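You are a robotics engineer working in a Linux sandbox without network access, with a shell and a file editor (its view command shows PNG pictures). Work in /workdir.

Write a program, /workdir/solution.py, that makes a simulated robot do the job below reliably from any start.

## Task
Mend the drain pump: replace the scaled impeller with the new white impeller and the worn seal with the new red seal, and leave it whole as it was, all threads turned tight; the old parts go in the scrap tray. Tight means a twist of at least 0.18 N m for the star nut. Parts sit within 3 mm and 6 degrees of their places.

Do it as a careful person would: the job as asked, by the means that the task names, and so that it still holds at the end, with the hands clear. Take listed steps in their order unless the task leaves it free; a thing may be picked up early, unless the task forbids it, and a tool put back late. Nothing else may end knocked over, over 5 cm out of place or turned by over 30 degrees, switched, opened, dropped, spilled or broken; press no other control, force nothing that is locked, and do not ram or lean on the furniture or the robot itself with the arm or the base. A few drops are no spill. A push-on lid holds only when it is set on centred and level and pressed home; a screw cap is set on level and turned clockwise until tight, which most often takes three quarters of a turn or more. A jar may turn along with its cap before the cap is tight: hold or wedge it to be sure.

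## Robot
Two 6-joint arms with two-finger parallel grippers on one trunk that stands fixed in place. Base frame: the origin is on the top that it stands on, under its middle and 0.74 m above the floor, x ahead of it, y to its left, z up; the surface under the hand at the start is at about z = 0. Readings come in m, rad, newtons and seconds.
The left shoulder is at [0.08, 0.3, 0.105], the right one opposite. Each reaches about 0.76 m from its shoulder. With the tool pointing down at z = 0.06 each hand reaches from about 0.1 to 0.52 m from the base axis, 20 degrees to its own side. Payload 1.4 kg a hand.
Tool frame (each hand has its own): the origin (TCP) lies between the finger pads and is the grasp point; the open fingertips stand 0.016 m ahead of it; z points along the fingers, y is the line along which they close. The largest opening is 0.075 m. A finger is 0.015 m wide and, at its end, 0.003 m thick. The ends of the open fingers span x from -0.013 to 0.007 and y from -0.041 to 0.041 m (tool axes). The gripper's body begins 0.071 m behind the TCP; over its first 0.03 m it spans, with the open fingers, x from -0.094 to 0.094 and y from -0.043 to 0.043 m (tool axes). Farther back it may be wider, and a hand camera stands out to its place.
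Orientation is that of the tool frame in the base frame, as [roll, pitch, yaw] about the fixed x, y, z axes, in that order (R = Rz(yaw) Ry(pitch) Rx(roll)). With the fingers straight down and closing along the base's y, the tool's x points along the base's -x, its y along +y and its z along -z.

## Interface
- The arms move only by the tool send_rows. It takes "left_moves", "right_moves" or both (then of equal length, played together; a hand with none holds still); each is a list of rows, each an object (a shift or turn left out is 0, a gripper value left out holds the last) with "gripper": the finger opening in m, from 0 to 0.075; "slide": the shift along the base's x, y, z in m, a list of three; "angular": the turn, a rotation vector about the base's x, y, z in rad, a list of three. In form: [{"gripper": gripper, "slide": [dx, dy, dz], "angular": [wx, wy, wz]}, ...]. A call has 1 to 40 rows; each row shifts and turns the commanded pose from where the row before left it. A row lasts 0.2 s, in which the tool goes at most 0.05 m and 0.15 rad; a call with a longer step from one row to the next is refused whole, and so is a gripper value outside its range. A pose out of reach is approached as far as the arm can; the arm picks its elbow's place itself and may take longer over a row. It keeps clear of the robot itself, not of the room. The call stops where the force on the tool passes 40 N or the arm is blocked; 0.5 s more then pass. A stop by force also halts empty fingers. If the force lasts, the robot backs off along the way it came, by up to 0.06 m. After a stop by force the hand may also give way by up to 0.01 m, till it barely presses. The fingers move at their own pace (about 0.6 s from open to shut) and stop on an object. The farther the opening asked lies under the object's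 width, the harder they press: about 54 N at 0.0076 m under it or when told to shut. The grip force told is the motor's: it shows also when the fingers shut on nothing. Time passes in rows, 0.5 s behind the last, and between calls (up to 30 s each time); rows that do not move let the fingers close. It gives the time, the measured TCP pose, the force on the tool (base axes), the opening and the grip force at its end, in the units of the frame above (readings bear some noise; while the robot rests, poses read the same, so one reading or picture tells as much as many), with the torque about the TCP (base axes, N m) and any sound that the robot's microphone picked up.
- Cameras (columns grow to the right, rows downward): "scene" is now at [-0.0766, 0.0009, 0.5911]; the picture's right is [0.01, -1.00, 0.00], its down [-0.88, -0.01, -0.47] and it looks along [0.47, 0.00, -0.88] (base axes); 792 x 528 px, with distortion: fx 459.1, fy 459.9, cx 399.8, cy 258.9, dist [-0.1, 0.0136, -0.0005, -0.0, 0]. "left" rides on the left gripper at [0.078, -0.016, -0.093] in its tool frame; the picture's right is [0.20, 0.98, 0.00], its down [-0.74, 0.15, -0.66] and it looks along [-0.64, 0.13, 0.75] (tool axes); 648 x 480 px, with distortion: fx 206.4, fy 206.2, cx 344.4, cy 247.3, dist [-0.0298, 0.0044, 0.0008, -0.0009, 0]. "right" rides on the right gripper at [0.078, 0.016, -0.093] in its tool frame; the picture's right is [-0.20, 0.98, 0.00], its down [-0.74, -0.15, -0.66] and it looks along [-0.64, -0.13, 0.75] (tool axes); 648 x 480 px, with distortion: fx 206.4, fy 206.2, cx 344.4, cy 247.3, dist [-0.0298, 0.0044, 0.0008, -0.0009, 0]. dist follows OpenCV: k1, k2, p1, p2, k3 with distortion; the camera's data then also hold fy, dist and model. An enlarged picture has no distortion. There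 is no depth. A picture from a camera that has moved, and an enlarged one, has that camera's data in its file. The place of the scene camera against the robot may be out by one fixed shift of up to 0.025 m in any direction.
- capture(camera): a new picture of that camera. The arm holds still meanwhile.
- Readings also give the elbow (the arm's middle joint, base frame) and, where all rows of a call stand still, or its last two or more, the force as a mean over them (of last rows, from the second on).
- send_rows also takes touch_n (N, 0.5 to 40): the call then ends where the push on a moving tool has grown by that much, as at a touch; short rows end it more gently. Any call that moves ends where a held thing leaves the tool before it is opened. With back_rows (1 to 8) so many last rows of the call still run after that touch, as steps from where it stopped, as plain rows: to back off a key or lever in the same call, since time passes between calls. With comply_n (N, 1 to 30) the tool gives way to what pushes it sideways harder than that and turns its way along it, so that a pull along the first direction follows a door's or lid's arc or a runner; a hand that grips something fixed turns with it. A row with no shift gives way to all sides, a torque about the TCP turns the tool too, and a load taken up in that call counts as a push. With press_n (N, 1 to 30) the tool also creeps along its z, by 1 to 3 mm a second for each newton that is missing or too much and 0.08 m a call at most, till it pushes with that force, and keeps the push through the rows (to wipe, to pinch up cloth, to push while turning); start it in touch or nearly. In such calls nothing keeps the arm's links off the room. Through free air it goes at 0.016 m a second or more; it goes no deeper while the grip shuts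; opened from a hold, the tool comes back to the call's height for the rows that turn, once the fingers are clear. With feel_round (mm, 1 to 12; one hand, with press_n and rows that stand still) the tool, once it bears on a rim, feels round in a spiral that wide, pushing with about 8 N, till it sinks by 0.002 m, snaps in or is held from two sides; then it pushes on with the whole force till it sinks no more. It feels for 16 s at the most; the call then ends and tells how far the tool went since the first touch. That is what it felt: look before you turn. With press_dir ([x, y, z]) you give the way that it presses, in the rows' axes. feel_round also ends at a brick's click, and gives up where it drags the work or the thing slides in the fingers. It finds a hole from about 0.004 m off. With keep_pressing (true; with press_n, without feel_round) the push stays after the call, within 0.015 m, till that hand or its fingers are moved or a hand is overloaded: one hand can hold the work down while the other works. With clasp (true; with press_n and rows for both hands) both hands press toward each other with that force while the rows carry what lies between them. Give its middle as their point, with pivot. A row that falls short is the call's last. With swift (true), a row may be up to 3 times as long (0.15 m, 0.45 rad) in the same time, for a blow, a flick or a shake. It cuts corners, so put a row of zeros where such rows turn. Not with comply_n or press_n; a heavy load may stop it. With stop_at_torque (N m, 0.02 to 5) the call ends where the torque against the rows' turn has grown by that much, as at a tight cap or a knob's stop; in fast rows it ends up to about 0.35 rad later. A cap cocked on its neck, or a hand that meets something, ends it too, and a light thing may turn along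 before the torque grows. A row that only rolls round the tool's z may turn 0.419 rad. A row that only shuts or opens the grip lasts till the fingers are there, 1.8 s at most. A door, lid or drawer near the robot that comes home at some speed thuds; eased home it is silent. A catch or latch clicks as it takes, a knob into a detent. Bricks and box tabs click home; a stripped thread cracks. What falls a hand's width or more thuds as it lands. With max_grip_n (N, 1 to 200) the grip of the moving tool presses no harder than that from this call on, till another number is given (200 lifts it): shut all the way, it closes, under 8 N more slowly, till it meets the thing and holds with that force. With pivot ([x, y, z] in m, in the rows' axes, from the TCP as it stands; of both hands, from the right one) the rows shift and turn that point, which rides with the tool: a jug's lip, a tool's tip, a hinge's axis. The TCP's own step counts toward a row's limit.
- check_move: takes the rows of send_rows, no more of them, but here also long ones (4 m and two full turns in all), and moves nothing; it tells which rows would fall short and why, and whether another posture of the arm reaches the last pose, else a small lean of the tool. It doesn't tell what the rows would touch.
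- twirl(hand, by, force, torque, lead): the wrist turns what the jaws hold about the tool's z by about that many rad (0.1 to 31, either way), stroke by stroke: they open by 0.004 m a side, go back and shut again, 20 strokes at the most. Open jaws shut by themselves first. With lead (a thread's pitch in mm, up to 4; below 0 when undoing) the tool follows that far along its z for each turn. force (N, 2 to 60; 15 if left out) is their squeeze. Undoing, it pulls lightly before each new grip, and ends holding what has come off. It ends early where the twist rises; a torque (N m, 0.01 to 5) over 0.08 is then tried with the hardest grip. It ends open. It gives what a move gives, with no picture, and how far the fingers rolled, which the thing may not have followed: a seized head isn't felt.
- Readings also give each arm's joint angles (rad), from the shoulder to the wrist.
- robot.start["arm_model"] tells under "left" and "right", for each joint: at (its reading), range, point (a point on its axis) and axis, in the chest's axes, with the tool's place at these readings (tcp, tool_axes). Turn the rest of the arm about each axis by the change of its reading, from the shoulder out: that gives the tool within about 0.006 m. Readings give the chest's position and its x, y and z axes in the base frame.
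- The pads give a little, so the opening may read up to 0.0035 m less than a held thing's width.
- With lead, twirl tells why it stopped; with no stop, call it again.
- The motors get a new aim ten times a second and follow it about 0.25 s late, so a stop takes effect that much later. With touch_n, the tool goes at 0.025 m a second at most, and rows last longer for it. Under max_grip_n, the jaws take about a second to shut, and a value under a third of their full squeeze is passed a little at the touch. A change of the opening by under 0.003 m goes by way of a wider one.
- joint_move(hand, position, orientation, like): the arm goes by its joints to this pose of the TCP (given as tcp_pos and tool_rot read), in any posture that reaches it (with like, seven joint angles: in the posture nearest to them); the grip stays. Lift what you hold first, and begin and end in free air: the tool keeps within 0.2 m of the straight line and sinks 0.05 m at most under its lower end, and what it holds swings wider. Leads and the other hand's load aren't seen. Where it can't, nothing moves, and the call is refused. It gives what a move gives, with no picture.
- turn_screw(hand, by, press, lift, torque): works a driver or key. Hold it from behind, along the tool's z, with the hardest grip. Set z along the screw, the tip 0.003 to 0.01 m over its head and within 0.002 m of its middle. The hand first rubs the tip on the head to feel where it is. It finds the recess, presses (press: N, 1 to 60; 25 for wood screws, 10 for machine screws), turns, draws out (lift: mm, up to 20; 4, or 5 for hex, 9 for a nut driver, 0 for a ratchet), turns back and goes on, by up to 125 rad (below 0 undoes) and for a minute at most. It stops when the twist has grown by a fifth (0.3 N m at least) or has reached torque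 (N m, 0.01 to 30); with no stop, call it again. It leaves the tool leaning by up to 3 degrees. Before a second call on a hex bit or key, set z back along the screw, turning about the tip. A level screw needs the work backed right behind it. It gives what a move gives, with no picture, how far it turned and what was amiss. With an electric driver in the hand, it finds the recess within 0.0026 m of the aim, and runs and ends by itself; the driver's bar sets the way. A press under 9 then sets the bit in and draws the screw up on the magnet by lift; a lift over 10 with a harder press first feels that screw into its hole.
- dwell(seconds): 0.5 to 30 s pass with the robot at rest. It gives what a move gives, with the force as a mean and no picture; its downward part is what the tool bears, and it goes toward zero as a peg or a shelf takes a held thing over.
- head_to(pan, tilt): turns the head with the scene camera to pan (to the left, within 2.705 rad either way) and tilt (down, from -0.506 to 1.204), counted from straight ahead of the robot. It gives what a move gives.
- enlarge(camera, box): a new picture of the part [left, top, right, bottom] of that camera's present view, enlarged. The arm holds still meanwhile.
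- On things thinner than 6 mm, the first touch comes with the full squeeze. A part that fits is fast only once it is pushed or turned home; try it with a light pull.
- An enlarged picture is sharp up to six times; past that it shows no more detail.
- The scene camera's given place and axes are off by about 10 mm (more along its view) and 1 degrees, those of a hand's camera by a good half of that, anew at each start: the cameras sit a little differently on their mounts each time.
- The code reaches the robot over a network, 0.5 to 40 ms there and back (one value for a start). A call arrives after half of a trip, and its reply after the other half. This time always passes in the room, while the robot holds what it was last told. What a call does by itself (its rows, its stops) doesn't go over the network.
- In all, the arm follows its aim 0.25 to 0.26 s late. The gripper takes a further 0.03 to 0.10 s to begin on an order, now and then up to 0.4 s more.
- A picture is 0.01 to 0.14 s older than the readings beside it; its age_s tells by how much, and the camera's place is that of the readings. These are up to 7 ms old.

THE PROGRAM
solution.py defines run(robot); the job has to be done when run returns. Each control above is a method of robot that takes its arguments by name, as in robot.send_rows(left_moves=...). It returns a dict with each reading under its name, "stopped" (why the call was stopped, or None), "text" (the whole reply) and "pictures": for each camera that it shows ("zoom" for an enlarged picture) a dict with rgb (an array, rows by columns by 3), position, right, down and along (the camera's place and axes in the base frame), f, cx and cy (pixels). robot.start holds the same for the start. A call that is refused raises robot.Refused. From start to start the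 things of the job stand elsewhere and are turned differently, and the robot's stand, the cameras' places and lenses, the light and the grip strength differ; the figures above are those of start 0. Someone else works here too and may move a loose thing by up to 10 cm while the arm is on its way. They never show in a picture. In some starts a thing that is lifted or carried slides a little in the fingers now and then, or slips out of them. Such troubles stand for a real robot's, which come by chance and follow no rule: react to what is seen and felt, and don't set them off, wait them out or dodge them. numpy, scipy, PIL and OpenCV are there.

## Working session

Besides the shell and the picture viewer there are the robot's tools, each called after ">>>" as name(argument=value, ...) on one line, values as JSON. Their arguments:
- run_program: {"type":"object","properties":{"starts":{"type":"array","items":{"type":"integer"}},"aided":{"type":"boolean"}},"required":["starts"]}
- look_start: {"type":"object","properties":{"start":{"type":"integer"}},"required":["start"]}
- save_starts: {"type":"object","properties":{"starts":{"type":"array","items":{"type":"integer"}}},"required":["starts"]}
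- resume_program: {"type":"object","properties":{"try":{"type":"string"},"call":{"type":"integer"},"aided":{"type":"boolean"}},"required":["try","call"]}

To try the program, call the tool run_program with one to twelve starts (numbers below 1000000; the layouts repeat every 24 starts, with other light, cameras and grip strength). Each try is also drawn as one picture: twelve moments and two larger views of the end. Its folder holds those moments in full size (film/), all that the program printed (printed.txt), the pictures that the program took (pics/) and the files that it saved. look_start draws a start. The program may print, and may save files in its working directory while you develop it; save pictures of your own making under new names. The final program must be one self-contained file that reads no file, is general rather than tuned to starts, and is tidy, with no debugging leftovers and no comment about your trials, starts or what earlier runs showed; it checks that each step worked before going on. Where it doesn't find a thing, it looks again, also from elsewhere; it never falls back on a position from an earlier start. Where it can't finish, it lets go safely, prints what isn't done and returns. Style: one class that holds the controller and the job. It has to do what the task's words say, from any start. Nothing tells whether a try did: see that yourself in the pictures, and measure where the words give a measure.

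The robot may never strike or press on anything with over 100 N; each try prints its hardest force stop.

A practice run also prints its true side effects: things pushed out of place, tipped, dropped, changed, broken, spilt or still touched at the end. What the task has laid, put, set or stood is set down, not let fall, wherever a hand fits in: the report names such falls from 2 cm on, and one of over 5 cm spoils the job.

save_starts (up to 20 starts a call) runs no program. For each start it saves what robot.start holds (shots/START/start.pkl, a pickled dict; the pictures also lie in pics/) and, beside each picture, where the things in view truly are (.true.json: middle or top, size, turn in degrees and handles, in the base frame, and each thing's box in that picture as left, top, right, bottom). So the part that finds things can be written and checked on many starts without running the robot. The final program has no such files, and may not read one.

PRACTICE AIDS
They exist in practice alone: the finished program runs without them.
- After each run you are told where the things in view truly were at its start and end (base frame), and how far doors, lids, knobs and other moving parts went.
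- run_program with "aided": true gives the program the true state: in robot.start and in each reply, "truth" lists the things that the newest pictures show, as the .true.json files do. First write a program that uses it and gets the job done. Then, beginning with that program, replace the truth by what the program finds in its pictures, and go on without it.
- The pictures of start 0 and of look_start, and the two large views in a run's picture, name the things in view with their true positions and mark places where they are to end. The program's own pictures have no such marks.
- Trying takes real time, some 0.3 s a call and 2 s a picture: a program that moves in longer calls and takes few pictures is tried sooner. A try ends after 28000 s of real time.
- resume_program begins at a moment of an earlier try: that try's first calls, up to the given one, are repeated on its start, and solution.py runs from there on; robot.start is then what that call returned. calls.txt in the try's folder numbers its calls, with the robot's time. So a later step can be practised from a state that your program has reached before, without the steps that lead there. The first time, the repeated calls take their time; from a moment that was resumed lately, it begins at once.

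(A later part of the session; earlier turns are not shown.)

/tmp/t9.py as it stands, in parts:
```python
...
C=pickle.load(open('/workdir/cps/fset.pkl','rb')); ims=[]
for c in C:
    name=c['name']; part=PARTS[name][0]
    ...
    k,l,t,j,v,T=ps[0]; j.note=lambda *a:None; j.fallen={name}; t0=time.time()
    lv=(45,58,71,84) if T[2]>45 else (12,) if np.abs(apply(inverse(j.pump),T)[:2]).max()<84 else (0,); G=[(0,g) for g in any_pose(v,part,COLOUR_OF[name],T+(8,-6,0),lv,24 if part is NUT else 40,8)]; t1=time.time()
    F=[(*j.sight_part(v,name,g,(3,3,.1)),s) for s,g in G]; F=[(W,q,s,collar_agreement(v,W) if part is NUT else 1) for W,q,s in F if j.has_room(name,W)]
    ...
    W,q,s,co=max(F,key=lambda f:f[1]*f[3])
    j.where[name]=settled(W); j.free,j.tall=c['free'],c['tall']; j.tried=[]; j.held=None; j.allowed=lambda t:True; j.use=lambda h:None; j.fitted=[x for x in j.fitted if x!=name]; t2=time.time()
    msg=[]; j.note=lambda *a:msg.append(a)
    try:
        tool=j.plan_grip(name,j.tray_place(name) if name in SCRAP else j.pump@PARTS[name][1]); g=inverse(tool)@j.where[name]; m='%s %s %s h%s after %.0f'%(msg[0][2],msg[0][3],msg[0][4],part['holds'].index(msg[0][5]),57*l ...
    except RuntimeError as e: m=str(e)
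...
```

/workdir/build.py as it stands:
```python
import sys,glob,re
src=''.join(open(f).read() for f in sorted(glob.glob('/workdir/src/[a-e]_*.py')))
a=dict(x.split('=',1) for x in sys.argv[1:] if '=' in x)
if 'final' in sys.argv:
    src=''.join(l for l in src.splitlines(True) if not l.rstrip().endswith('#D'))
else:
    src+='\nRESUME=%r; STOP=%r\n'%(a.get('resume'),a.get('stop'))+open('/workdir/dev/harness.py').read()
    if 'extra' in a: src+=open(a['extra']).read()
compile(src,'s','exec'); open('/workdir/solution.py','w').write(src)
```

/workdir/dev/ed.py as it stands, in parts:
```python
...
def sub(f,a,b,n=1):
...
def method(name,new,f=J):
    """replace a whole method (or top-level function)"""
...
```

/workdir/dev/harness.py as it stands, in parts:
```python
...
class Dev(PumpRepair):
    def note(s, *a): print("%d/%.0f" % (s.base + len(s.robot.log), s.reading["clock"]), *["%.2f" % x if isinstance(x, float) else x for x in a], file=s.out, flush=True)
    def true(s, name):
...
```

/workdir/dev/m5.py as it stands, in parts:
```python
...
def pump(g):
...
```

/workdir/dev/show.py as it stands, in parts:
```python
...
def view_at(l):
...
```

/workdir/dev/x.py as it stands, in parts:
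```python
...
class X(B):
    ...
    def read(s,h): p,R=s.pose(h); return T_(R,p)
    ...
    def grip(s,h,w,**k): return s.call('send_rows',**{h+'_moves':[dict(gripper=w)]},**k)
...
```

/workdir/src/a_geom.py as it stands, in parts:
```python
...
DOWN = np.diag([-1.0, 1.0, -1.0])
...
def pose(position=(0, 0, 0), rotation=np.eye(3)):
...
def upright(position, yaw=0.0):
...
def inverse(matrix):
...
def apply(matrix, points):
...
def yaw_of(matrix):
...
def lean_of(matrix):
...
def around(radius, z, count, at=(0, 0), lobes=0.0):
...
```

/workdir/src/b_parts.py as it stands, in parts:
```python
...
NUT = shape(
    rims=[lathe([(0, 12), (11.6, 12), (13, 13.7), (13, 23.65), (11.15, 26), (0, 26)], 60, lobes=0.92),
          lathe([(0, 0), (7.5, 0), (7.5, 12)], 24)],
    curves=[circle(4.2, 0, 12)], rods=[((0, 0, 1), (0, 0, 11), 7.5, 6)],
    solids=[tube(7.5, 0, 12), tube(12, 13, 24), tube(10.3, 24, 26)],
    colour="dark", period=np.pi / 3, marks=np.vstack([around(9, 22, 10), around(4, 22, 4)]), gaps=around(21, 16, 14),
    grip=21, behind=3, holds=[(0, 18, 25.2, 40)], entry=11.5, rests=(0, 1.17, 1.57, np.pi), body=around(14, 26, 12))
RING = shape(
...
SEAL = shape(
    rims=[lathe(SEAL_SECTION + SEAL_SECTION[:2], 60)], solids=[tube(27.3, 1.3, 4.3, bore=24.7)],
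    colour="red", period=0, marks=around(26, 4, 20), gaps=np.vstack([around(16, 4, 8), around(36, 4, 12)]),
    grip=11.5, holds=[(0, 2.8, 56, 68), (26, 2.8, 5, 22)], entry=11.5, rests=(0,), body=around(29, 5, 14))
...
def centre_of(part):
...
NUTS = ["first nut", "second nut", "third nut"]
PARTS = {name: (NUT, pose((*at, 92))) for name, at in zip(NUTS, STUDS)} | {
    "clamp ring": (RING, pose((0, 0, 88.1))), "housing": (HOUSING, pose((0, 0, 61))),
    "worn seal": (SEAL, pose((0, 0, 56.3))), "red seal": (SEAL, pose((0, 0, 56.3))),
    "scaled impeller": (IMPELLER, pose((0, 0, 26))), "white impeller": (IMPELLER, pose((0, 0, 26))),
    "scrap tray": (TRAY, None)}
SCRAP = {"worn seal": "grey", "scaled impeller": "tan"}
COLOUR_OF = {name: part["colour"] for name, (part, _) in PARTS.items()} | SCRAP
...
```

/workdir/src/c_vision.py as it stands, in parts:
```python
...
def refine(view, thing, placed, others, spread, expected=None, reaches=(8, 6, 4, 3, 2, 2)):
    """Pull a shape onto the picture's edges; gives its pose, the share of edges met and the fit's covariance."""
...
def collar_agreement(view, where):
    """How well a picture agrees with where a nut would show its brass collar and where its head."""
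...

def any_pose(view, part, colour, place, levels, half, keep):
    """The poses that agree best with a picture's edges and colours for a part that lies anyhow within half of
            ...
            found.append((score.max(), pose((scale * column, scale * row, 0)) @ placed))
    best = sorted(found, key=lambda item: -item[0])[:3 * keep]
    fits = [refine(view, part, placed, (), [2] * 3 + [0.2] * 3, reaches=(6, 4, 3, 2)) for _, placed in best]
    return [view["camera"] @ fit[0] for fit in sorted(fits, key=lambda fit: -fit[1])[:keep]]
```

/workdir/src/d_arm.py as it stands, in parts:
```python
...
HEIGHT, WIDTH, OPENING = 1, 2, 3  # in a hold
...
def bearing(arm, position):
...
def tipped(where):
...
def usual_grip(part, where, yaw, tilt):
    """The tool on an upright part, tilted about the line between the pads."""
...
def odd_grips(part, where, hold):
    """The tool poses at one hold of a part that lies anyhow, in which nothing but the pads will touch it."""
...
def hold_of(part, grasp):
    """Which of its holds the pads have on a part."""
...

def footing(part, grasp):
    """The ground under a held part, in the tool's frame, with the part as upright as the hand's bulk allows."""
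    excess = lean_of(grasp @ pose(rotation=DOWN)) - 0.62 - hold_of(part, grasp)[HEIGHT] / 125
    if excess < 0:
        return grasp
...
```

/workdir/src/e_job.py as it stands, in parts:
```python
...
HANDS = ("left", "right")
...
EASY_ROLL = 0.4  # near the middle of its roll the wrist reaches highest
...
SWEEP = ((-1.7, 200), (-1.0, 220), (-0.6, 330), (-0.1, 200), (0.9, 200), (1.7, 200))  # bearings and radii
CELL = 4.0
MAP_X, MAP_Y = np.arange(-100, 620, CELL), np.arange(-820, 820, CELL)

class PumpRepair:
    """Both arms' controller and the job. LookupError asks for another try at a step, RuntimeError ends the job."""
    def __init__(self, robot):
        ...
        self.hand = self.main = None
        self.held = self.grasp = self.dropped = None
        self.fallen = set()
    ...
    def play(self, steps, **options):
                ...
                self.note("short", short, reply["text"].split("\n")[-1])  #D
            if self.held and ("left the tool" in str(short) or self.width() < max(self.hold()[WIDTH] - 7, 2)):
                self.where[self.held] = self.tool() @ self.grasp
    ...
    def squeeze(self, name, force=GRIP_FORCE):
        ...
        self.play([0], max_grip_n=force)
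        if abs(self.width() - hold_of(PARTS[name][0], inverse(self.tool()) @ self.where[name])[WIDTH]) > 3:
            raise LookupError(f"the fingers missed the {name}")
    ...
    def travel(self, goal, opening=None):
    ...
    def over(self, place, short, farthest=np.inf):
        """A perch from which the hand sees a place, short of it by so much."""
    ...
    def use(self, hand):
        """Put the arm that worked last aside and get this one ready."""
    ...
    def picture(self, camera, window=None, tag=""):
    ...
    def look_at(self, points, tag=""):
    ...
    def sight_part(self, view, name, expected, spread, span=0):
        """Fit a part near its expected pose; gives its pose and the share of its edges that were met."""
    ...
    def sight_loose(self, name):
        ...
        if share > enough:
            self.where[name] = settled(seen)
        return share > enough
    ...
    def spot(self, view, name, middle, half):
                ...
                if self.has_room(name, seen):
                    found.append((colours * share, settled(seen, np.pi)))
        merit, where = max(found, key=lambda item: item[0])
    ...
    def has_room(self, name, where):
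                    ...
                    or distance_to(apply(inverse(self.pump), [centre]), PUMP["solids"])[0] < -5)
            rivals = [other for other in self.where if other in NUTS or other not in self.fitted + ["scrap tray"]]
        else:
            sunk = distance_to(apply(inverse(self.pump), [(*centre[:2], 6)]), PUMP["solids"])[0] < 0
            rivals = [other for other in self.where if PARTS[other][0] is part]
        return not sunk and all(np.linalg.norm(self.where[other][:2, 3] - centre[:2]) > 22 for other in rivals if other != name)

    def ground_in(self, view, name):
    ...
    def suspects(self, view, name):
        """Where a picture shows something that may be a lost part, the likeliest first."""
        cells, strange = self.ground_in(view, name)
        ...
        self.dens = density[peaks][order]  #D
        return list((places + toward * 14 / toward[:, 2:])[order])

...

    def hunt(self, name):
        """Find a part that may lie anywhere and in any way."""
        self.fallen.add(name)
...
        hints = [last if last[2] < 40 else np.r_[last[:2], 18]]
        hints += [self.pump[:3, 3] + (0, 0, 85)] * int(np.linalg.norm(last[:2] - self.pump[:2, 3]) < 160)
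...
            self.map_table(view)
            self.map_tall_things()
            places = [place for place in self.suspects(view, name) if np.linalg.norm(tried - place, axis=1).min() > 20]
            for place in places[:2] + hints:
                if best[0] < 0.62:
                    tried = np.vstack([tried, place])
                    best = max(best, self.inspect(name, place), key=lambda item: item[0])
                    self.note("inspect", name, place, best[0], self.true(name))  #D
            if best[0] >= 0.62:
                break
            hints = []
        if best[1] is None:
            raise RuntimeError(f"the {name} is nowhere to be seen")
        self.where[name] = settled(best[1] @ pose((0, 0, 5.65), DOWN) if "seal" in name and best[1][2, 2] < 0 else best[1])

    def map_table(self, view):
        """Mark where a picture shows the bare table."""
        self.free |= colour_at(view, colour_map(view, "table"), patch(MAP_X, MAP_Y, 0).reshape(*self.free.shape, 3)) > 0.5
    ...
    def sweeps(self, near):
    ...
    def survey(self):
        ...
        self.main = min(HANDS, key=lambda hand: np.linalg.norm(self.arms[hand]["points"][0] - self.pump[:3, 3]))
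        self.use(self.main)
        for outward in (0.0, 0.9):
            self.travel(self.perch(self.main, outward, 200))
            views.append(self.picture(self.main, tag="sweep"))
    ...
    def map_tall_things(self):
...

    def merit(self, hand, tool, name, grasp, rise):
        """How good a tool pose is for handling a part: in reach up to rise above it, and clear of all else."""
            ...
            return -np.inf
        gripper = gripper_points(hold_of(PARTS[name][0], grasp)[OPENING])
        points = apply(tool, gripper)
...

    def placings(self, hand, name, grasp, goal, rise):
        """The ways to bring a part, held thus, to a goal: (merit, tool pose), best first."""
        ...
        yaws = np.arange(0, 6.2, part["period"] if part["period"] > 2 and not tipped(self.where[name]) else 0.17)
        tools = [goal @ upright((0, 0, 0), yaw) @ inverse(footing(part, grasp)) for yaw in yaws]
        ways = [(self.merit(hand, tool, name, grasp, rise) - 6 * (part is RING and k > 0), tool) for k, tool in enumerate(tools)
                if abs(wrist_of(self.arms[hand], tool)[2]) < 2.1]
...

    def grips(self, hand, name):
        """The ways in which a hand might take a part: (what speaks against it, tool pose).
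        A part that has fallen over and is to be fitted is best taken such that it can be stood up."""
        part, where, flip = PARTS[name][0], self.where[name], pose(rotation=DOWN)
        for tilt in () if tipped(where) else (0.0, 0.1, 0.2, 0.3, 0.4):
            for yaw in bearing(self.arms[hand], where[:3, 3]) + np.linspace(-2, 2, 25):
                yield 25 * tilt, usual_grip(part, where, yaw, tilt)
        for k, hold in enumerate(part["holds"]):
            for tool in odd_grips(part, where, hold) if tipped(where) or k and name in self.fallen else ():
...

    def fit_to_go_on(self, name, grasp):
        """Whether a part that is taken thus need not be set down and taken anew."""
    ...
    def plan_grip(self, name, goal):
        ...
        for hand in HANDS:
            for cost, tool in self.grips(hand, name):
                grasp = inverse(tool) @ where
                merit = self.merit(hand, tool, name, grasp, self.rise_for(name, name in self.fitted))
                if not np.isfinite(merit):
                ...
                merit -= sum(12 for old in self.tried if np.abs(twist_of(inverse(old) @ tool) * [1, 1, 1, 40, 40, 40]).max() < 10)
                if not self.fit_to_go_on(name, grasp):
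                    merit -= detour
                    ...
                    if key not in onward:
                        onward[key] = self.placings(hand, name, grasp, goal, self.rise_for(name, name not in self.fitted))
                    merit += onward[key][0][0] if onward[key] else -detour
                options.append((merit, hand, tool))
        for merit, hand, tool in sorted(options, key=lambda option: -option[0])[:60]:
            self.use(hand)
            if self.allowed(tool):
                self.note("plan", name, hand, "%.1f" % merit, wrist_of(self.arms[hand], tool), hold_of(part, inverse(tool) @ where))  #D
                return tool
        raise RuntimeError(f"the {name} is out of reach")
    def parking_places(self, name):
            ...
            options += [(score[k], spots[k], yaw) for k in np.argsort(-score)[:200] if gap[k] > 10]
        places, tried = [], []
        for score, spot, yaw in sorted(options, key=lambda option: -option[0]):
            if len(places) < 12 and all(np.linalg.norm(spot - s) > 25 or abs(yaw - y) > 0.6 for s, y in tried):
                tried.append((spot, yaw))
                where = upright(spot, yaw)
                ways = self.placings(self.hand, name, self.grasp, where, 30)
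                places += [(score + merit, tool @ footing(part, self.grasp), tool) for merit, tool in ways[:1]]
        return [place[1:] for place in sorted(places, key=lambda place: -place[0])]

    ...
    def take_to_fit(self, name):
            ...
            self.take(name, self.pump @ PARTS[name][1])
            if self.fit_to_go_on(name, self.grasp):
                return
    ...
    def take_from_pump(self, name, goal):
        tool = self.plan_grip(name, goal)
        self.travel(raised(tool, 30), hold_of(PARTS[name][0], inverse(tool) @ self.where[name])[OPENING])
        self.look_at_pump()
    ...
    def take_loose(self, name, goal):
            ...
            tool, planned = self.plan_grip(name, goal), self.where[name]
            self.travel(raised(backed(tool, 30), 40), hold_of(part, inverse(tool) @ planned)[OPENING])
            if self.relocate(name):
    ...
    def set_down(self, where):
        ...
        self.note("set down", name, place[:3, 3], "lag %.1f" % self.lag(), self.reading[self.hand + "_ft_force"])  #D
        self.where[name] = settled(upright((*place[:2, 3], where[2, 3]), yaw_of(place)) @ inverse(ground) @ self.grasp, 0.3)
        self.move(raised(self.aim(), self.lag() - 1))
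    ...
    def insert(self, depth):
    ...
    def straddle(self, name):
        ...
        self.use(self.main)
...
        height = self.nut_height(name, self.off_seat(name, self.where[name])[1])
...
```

View /workdir/v/a.png

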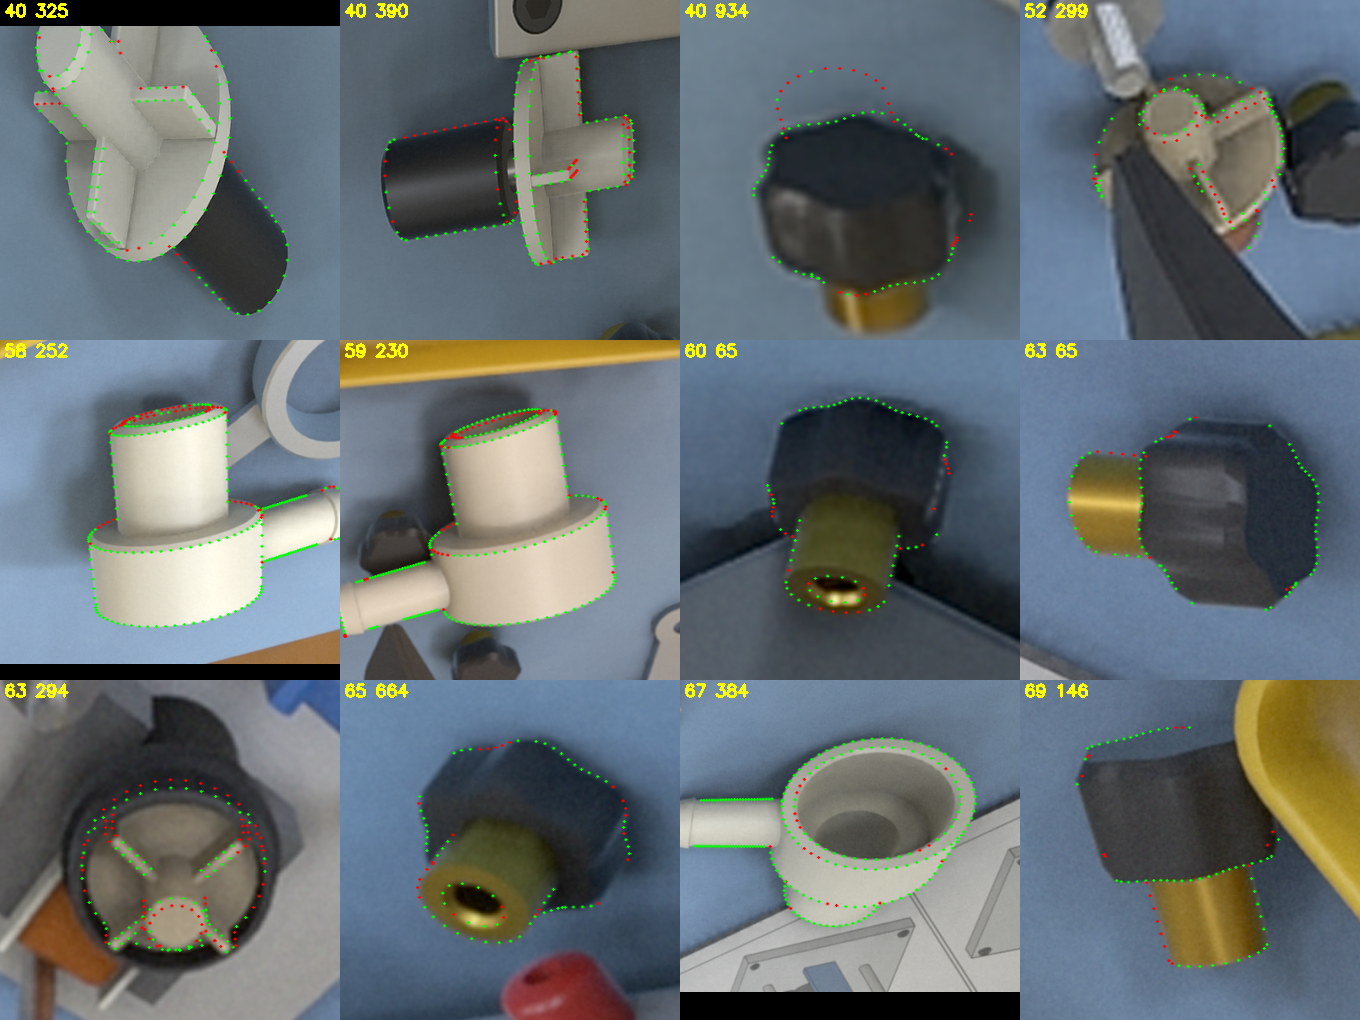

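```bash
cd /workdir; cat > /tmp/e6.py <<'E'
exec(open('/workdir/dev/ed.py').read())
sub(C,'''    best = sorted(found, key=lambda item: -item[0])[:3 * keep]
    fits = [refine(view, part, placed, (), [2] * 3 + [0.2] * 3, reaches=(6, 4, 3, 2)) for _, placed in best]
    return [view["camera"] @ fit[0] for fit in sorted(fits, key=lambda fit: -fit[1])[:keep]]
''','''    return [view["camera"] @ refine(view, part, placed, (), [2] * 3 + [0.2] * 3, reaches=(6, 4, 3, 2))[0]
            for _, placed in sorted(found, key=lambda item: -item[0])[:24]]
''')
sub(C,'place, levels, half, keep):','place, levels, half):')
sub(J,'''        return list((places + toward * 14 / toward[:, 2:])[order])''','''        return [(places[k] + toward[k] * 14 / toward[k, 2], [places[k, 2]]) for k in order]''')
sub(J,'''        """Where a picture shows something that may be a lost part, the likeliest first."""''','''        """Where a picture shows something that may be a lost part, with the ground's level; the likeliest first."""''')
method('inspect','''
    def inspect(self, name, place, levels):
        """Look closely, from two sides, for a part that lies anyhow near a place; gives how sure that is, and its pose."""
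        part, views, found = PARTS[name][0], [], [(0.0, None)]
        half = 24 if part is NUT else 40
        self.use(min(HANDS, key=lambda hand: np.linalg.norm(self.arms[hand]["points"][0] - place) - 100 * (hand == self.hand)))
        for roll in (-0.8, 0.8):
            self.travel(self.over(place, 10, 260) @ upright((0, 0, 0), roll), 75)
            views.append(self.look_at(place + around(half + np.abs(part["points"][:, :2]).max() * 0.7, 0, 8), "fallen"))
        for first, second in (views, views[::-1]):
            for guess in any_pose(first, part, COLOUR_OF[name], place, levels, half):
                seen, share = self.sight_part(first, name, guess, (3, 3, 0.1))
                if share > 0.4 and self.has_room(name, seen):
                    seen, again = self.sight_part(second, name, seen, (3, 3, 0.05), 16)
                    collar = np.mean([collar_agreement(view, seen) for view in views]) if part is NUT else 1.0
                    found.append(((share * again) ** 0.5 * collar, seen))
        return max(found, key=lambda item: item[0])
''')
method('hunt','''
    def hunt(self, name):
        """Find a part that may lie anywhere and in any way."""
        self.fallen.add(name)
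        last, best, tried = apply(self.where[name], centre_of(PARTS[name][0])), (0.45, None), np.zeros((1, 3))
        hints = [(np.r_[last[:2], 20], (0, 12))]
        if np.linalg.norm(last[:2] - self.pump[:2, 3]) < 160:
            hints.insert(0, (self.pump[:3, 3] + (0, 0, 80), (40, 52, 64, 76, 88)))
        for view in chain([self.picture(self.hand, tag="spot")], self.sweeps(last)):
            self.map_table(view)
            self.map_tall_things()
            new = [item for item in self.suspects(view, name) if np.linalg.norm(tried - item[0], axis=1).min() > 20]
            for place, levels in new[:1] + hints + new[1:2]:
                if best[0] < SURE:
                    tried = np.vstack([tried, place])
                    best = max(best, self.inspect(name, place, levels), key=lambda item: item[0])
                    self.note("inspect", name, place, levels, best[0], *(() if best[1] is None else (apply(best[1], centre_of(PARTS[name][0])), lean_of(best[1]) * 57.3)), self.true(name))  #D
            if best[0] >= SURE:
                break
            hints = []
        if best[1] is None:
            raise RuntimeError(f"the {name} is nowhere to be seen")
        self.where[name] = settled(PARTS[name][0], best[1])
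''')
sub(J,'CELL = 4.0\n','SURE = 0.6  # the share of a fallen part\'s edges that ends the hunt for it\nCELL = 4.0\n')
method('settled','''
def settled(part, seen, within=0.15):
    """A pose as it is meant: upright if it nearly is, and a seal, which has no top, never upside down."""
    if part is SEAL and seen[2, 2] < 0:
        seen = seen @ pose(2 * centre_of(part), DOWN)
    return seen if lean_of(seen) > max(within, 0.35 * (part is NUT)) else upright(seen[:3, 3], yaw_of(seen))
''',D)
sub(J,'self.where[name] = settled(seen)','self.where[name] = settled(PARTS[name][0], seen)')
sub(J,'settled(seen, np.pi)','settled(part, seen, np.pi)')
sub(J,'settled(upright((*place','settled(part, upright((*place')
method('grips','''
    def grips(self, hand, name):
        """The ways in which a hand might take a part: (what speaks against it, tool pose)."""
        part, where = PARTS[name][0], self.where[name]
        yaws = bearing(self.arms[hand], where[:3, 3]) + np.linspace(-2, 2, 25)
        usual = [(25 * tilt, usual_grip(part, where, yaw, tilt)) for tilt in (0.0, 0.1, 0.2, 0.3, 0.4) for yaw in yaws]
        return usual * int(not tipped(where)) + (righting_grips(name, where) if tipped(where) or name in self.fallen else [])
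''')
s=open(D).read()+'''

def righting_grips(name, where):
    """The odd grips on a part, each with a cost that is the lower the better it can then be stood on its foot."""
    part, flip, grips = PARTS[name][0], pose(rotation=DOWN), []
    for k, hold in enumerate(part["holds"]):
        for tool in odd_grips(part, where, hold) if k or tipped(where) else ():
            grasp = inverse(tool) @ where
            ground = footing(part, grasp)
            cost = 15 * k + 20 * (lean_of(tool @ flip) ** 2 + lean_of(ground @ flip) ** 2)
            grips.append((cost + (15 if name in SCRAP else 60) * lean_of(inverse(ground) @ grasp), tool))
    return sorted(grips, key=lambda grip: grip[0])
'''
open(D,'w').write(s)
sub(J,'''        places, tried = [], []
        for score, spot, yaw in sorted(options, key=lambda option: -option[0]):
            if len(places) < 12 and all(np.linalg.norm(spot - s) > 25 or abs(yaw - y) > 0.6 for s, y in tried):
                tried.append((spot, yaw))
                where = upright(spot, yaw)
                ways = self.placings(self.hand, name, self.grasp, where, 30)
                places += [(score + merit, tool @ footing(part, self.grasp), tool) for merit, tool in ways[:1]]
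''','''        places, tried, ground = [], [], footing(part, self.grasp)
        rest = settled(part, inverse(ground) @ self.grasp, 0.3)
        regrips = [grip for _, grip in righting_grips(name, rest)[:3]] if tipped(rest) else []
        for score, spot, yaw in sorted(options, key=lambda option: -option[0]):
            if len(places) < 12 and all(np.linalg.norm(spot - s) > 25 or abs(yaw - y) > 0.6 for s, y in tried):
                tried.append((spot, yaw))
                ways = []
                for merit, tool in self.placings(self.hand, name, self.grasp, upright(spot, yaw), 30):
                    again = [self.merit(self.hand, tool @ ground @ grip, name, inverse(grip) @ rest, 30) for grip in regrips]
                    ways.append((score + merit + max(again + [-60], default=0) * bool(again), tool @ ground, tool))
                places += sorted(ways, key=lambda way: -way[0])[:1]
''')
sub(J,'max(again + [-60], default=0) * bool(again)','max(-60, max(again, default=0))')
E
python3 /tmp/e6.py
sed -i "s/24 if part is NUT else 40,8)\]/24 if part is NUT else 40)]/; s/settled(W)/settled(part,W)/" /tmp/t9.py /tmp/t10.py; python3 /tmp/t9.py
```

```text
40 325 white imp fal s0.00 q0.83 c1.00 [-0.  0. -4.] lean 73/74 t 1 4 1 right -56.9 [ 0.05 -0.63  0.08] h0 after 0
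40 390 white imp fal s0.00 q0.65 c1.00 [ 2. -2.  1.] lean 73/74 t 1 6 1 right -73.3 [ 0.57  0.06 -0.99] h0 after 0
40 497 red seal fal s0.00 q0.99 c1.00 [ 0. -1. -3.] lean 1/180 t 0 1 3 left -28.3 [ 0.   0.  -0.5] h0 after 0
40 564 housing fal s0.00 q0.90 c1.00 [13. 20. -1.] lean 0/0 t 2 6 2 left -9.1 [ 0.  -0.2  0. ] h0 after 0
40 626 clamp rin fal s0.00 q0.95 c1.00 [ 3. -8.  2.] lean 1/0 t 1 6 1 left -17.5 [ 0.   0.  -0.5] h0 after 0
40 695 first nut fal s0.00 q0.81 c0.91 [3. 1. 1.] lean 88/90 t 0 6 1 left -83.1 [-0.2  -0.64 -0.73] h0 after 8
40 823 second nu fit s0.00 q0.92 c1.00 [ 3. -0.  0.] lean 16/0 t 0 6 1 left -1.6 [0. 0. 0.] h0 after 0
40 934 third nut fit s0.00 q0.62 c0.95 [2. 5. 1.] lean 41/90 t 0 7 1 left -61.1 [-0.   -0.1  -0.04] h0 after 0
49 421 clamp rin fal s0.00 q0.98 c1.00 [-13.   3.   0.] lean 1/0 t 1 6 1 right -21.3 [0. 0. 1.] h0 after 0
52 299 scaled im fit s0.00 q0.43 c1.00 [-11.  18.  -1.] lean 92/74 t 1 5 6 left -54.9 [-0.09  0.19  0.43] h0 after 74
58 235 housing fit s0.00 q0.86 c1.00 [21.  0. -0.] lean 0/0 t 7 6 2 left -10.5 [0.   0.   0.83] h0 after 0
58 252 housing fal s0.00 q0.76 c1.00 [15. -1. 10.] lean 114/113 t 2 6 0 left -155.4 [ 0.28 -0.15  0.23] h1 after 91
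58 366 white imp fit s0.00 q0.57 c1.00 [-2.  4.  8.] lean 66/65 t 2 6 1 left -75.4 [-0.2   0.07 -1.91] h0 after 0
59 230 housing fal s0.00 q0.76 c1.00 [-17.  -1.  -3.] lean 107/107 t 2 6 0 left -133.3 [ 0.67 -0.38  1.42] h0 after 9
59 458 red seal fit s0.00 q0.95 c1.00 [ 2. -0. -2.] lean 33/31 t 0 1 2 right -55.1 [0.26 0.13 0.08] h0 after 0
60 65 first nut fal s0.00 q0.74 c0.85 [ 3. -4. -1.] lean 179/180 t 0 7 2 left -178.7 [ 0.   -0.74  0.03] h0 after 94
60 248 third nut fal s0.00 q0.78 c1.00 [-0.  4. -0.] lean 10/0 t 0 6 1 left -0.4 [0. 0. 0.] h0 after 0
60 318 housing fal s0.00 q0.79 c1.00 [ -4. -16.   6.] lean 107/107 t 2 5 0 left -157.5 [-0.43 -0.22 -0.53] h0 after 91
60 611 red seal fit s0.00 q1.00 c1.00 [ 0. -1. -0.] lean 30/150 t 0 1 2 left -61.4 [ 0.16 -0.06 -1.04] h0 after 0
61 72 first nut fal s0.00 q0.87 c0.85 [ 4. -1. -1.] lean 91/90 t 0 6 1 left -143.3 [ 0.47 -0.16 -1.31] h0 after 71
61 258 clamp rin fal s0.00 q0.98 c1.00 [-2. 13.  1.] lean 1/0 t 1 6 1 right -33.3 [ 0.    0.   -0.83] h0 after 0
61 301 housing fit s0.00 q0.88 c1.00 [21. -0. -0.] lean 0/0 t 6 6 2 right -10.7 [-0.03 -0.09 -0.33] h0 after 0
61 373 scaled im fal s0.00 q0.74 c1.00 [3. 3. 2.] lean 74/74 t 1 5 7 left -49.0 [ 0.07 -0.32  1.11] h0 after 74
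63 65 first nut fal s0.00 q0.83 c0.91 [ 0. -0. -1.] lean 88/90 t 0 7 1 right -86.8 [-0.59 -0.23  1.95] h0 after 8
63 294 scaled im fit s0.00 q0.57 c1.00 [-8. -7. 16.] lean 2/0 t 2 6 2 left -14.4 [ 0.  -0.3 -0. ] h0 after 0
63 338 white imp fit s0.00 q0.76 c1.00 [-1. -1.  4.] lean 65/64 t 2 5 1 right -80.4 [-0.25 -0.08 -0.11] h0 after 0
64 262 worn seal fit s0.00 q0.83 c1.00 [ 2.  0. -1.] lean 35/36 t 0 1 22 left -45.7 [ 0.14 -0.16  0.71] h0 after 11
65 256 worn seal fit s0.00 q0.98 c1.00 [ 1. -2.  1.] lean 47/20 t 0 0 9 left -61.5 [-0.37 -0.19 -1.1 ] h0 after 34
65 301 scaled im fal s0.00 q0.87 c1.00 [4. 3. 0.] lean 1/0 t 1 5 1 left -1.9 [0. 0. 0.] h0 after 0
65 664 third nut fal s0.00 q0.73 c0.84 [-2. -7. -0.] lean 179/180 t 0 7 2 right -176.7 [ 0.35 -0.64  0.49] h0 after 92
66 58 first nut fal s0.00 q0.90 c0.99 [-0. 12. -1.] lean 179/180 t 0 6 2 left -176.2 [ 0.63 -0.08  1.44] h0 after 101
66 143 second nu fal s0.00 q0.82 c1.00 [ 2. 12. -1.] lean 9/0 t 0 6 1 left -0.2 [0. 0. 0.] h0 after 0
67 190 clamp rin fal s0.00 q0.80 c1.00 [-15.   0.   2.] lean 9/10 t 1 5 2 left -52.1 [-0.11  0.01 -1.27] h0 after 0
67 384 housing fal s0.00 q0.89 c1.00 [10. 16.  7.] lean 107/107 t 2 6 0 left -183.2 [-0.26 -0.51  0.  ] h1 after 96
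68 303 worn seal fal s0.00 q0.88 c1.00 [-2.  2.  1.] lean 1/0 t 0 1 4 left -39.1 [0. 0. 2.] h0 after 0
69 63 first nut fal s0.00 q0.77 c1.00 [-3. -5.  0.] lean 10/0 t 0 6 1 left -1.8 [ 0.    0.   -0.34] h0 after 0
69 146 second nu fal s0.00 q0.76 c0.84 [ 1. -1. -4.] lean 90/90 t 0 6 0 the second nut is out of reach
```

```bash
cd /workdir; cat > /tmp/e7.py <<'E'
exec(open('/workdir/dev/ed.py').read())
sub(B,'''holds=[(0, 18, 25.2, 40)], entry=11.5, rests=(0, 1.17, 1.57, np.pi), body''','''holds=[(0, 18, 25.2, 40), (0, 4.5, 14.8, 26)], entry=11.5, rests=(0, 1.17, 1.57, np.pi),
    body''')
E
python3 /tmp/e7.py; sed -i 's/^for c in C:/for c in [c for c in C if c["run"][-2:] in ("69","52")]:/' /tmp/t9.py; python3 /tmp/t9.py; cat > /tmp/t8.py <<'E'
exec(open('/workdir/dev/fset.py').read())
C=pickle.load(open('/workdir/cps/fset.pkl','rb'))
c=[c for c in C if c['run'][-2:]=='52'][0]; j,v=view_at(c['pics'][0][1]); print(j.pump[:3,3],{k:w[:3,3].round() for k,w in j.where.items()},j.fitted)
E
python3 /tmp/t8.py
```

```text
52 299 scaled im fit s0.00 q0.43 c1.00 [-11.  18.  -1.] lean 92/74 t 1 5 5 left -54.9 [-0.09  0.19  0.43] h0 after 74
69 63 first nut fal s0.00 q0.77 c1.00 [-3. -5.  0.] lean 10/0 t 0 6 1 left -41.0 [ 0.    0.   -0.34] h1 after 0
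69 146 second nu fal s0.00 q0.76 c0.84 [ 1. -1. -4.] lean 90/90 t 0 6 1 left -309.6 [ 0.16 -0.13  0.88] h1 after 67
[ 185.42 -150.24    0.  ] {'first nut': array([ 284., -305.,    0.]), 'second nut': array([176.,  -5.,   1.]), 'third nut': array([ 307., -402.,   -0.]), 'clamp ring': array([308., -16.,   2.]), 'housing': array([ 260., -474.,    0.]), 'worn seal': array([257., 199.,   4.]), 'scaled impeller': array([198., -48., 127.]), 'red seal': array([ 139., -532.,   -1.]), 'scrap tray': array([241., 175.,  -2.]), 'white impeller': array([ 289., -169.,   -2.])} []
```

```bash
cd /workdir; cat > /tmp/e8.py <<'E'
exec(open('/workdir/dev/ed.py').read())
method('hold_of','',D); method('hold','')
sub(D,'def footing(part, grasp):','def footing(part, grasp, hold):')
sub(D,'hold_of(part, grasp)[HEIGHT]','hold[HEIGHT]')
sub(D,'ground = footing(part, grasp)','ground = footing(part, grasp, hold)')
sub(D,'lean_of(inverse(ground) @ grasp), tool))','lean_of(inverse(ground) @ grasp), hold, tool))')
sub(J,'self.hold()','self.hold',0)
sub(J,'self.held = self.grasp = self.dropped = None','self.held = self.grasp = self.hold = self.dropped = None')
sub(J,'hold_of(PARTS[name][0], inverse(self.tool()) @ self.where[name])[WIDTH]','self.hold[WIDTH]')
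sub(J,'def merit(self, hand, tool, name, grasp, rise)','def merit(self, hand, tool, name, hold, rise)')
sub(J,'hold_of(PARTS[name][0], grasp)[OPENING]','hold[OPENING]')
sub(J,'def placings(self, hand, name, grasp, goal, rise)','def placings(self, hand, name, grasp, hold, goal, rise)')
sub(J,'inverse(footing(part, grasp)) for yaw','inverse(footing(part, grasp, hold)) for yaw')
sub(J,'self.merit(hand, tool, name, grasp, rise) - 6','self.merit(hand, tool, name, hold, rise) - 6')
sub(J,'''(what speaks against it, tool pose)''','''(what speaks against it, hold, tool pose)''')
sub(J,'''        usual = [(25 * tilt, usual_grip(part, where, yaw, tilt)) for tilt in (0.0, 0.1, 0.2, 0.3, 0.4) for yaw in yaws]
        return usual * int(not tipped(where)) + (righting_grips(name, where) if tipped(where) or name in self.fallen else [])
''','''        tilts = () if tipped(where) else (0.0, 0.1, 0.2, 0.3, 0.4)
        usual = [(25 * tilt, part["holds"][0], usual_grip(part, where, yaw, tilt)) for tilt in tilts for yaw in yaws]
        return usual + righting_grips(name, where) if tipped(where) or name in self.fallen else usual
''')
method('fit_to_go_on','''
    def fit_to_go_on(self, name, hold):
        """Whether a part that is taken at this hold need not be set down and taken anew."""
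        return name in SCRAP or not tipped(self.where[name]) and hold is PARTS[name][0]["holds"][0]
'''.replace('hold is PARTS','hold == PARTS'))
sub(J,'for cost, tool in self.grips','for cost, hold, tool in self.grips')
sub(J,'self.merit(hand, tool, name, grasp, self.rise_for','self.merit(hand, tool, name, hold, self.rise_for')
sub(J,'self.fit_to_go_on(name, grasp)','self.fit_to_go_on(name, hold)')
sub(J,'self.fit_to_go_on(name, self.grasp)','self.fit_to_go_on(name, self.hold)')
sub(J,'self.placings(hand, name, grasp, goal,','self.placings(hand, name, grasp, hold, goal,')
sub(J,'options.append((merit, hand, tool))\n        for merit, hand, tool in','options.append((merit, hand, hold, tool))\n        for merit, hand, hold, tool in')
sub(J,', hold_of(part, inverse(tool) @ where))  #D\n',', hold)  #D\n                self.hold = hold\n')
sub(J,'footing(part, self.grasp)','footing(part, self.grasp, self.hold)',0)
sub(J,'self.placings(self.hand, name, self.grasp, ','self.placings(self.hand, name, self.grasp, self.hold, ',0)
sub(J,'regrips = [grip for _, grip in righting_grips(name, rest)[:3]] if tipped(rest) else []','regrips = righting_grips(name, rest)[:3] if tipped(rest) else []')
sub(J,'[self.merit(self.hand, tool @ ground @ grip, name, inverse(grip) @ rest, 30) for grip in regrips]','[self.merit(self.hand, tool @ ground @ grip, name, hold, 30) for _, hold, grip in regrips]')
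sub(J,'hold_of(PARTS[name][0], inverse(tool) @ self.where[name])[OPENING]','self.hold[OPENING]')
sub(J,'hold_of(part, inverse(tool) @ planned)[OPENING]','self.hold[OPENING]')
sub(J,'''        self.use(self.main)
        self.travel(self.on_stud(name, 30, EASY_ROLL), NUT["holds"][0][OPENING])''','''        self.use(self.main)
        self.hold = NUT["holds"][0]
        self.travel(self.on_stud(name, 30, EASY_ROLL), self.hold[OPENING])''')
sub(J,'NUT["holds"][0][OPENING]','self.hold[OPENING]')
sub(J,'''            rivals = [other for other in self.where if other in NUTS or other not in self.fitted + ["scrap tray"]]
''','')
sub(J,'''            rivals = [other for other in self.where if PARTS[other][0] is part]
''','''        rivals = [other for other in self.where if PARTS[other][0] is part
                  or name == "worn seal" and other in ("clamp ring", "housing")]
''')
E
python3 /tmp/e8.py; grep -n hold_of src/*; sed -i 's/footing(part,g)/footing(part,g,j.hold)/' /tmp/t9.py; python3 /tmp/t9.py
cat >> dev/harness.py <<'E'
def _go_on(s, step, *a):
    if a and a[0] in s.__dict__.setdefault("lost", set()): return
    try: return PumpRepair.persist(s, step, *a)
    except RuntimeError as e:
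        s.note("FATAL", e, s.true(a[0] if a else None)); s.lost |= set(a)
        if len(s.lost) > 2 or not a or a[0] in s.fitted or s.held: raise
        if a[0] in ("housing", "clamp ring"): s.lost |= {"clamp ring", *NUTS}
        s.dropped = None; s.get_clear()
E
cat dev/drop2.py > dev/drop3.py; echo 'Dev.persist = _go_on' >> dev/drop3.py
(echo; echo "SALT=2; CHANCE={None:0.2,'housing':0.45,'clamp ring':0.2,'red seal':0.5,'worn seal':0.45,'white impeller':0.5,'scaled impeller':0.3}"; cat dev/drop3.py) > /tmp/d2.py; python3 build.py extra=/tmp/d2.py
```

```text
52 299 scaled im fit s0.00 q0.69 c1.00 [ 1. -1.  1.] lean 74/74 t 1 5 5 right -63.6 [ 0.24 -0.22 -0.07] h1 after 74
69 63 first nut fal s0.00 q0.77 c1.00 [-3. -5.  0.] lean 10/0 t 0 6 1 left -1.8 [ 0.    0.   -0.34] h0 after 0
69 146 second nu fal s0.00 q0.76 c0.84 [ 1. -1. -4.] lean 90/90 t 0 6 1 left -309.6 [ 0.16 -0.13  0.88] h1 after 67
```

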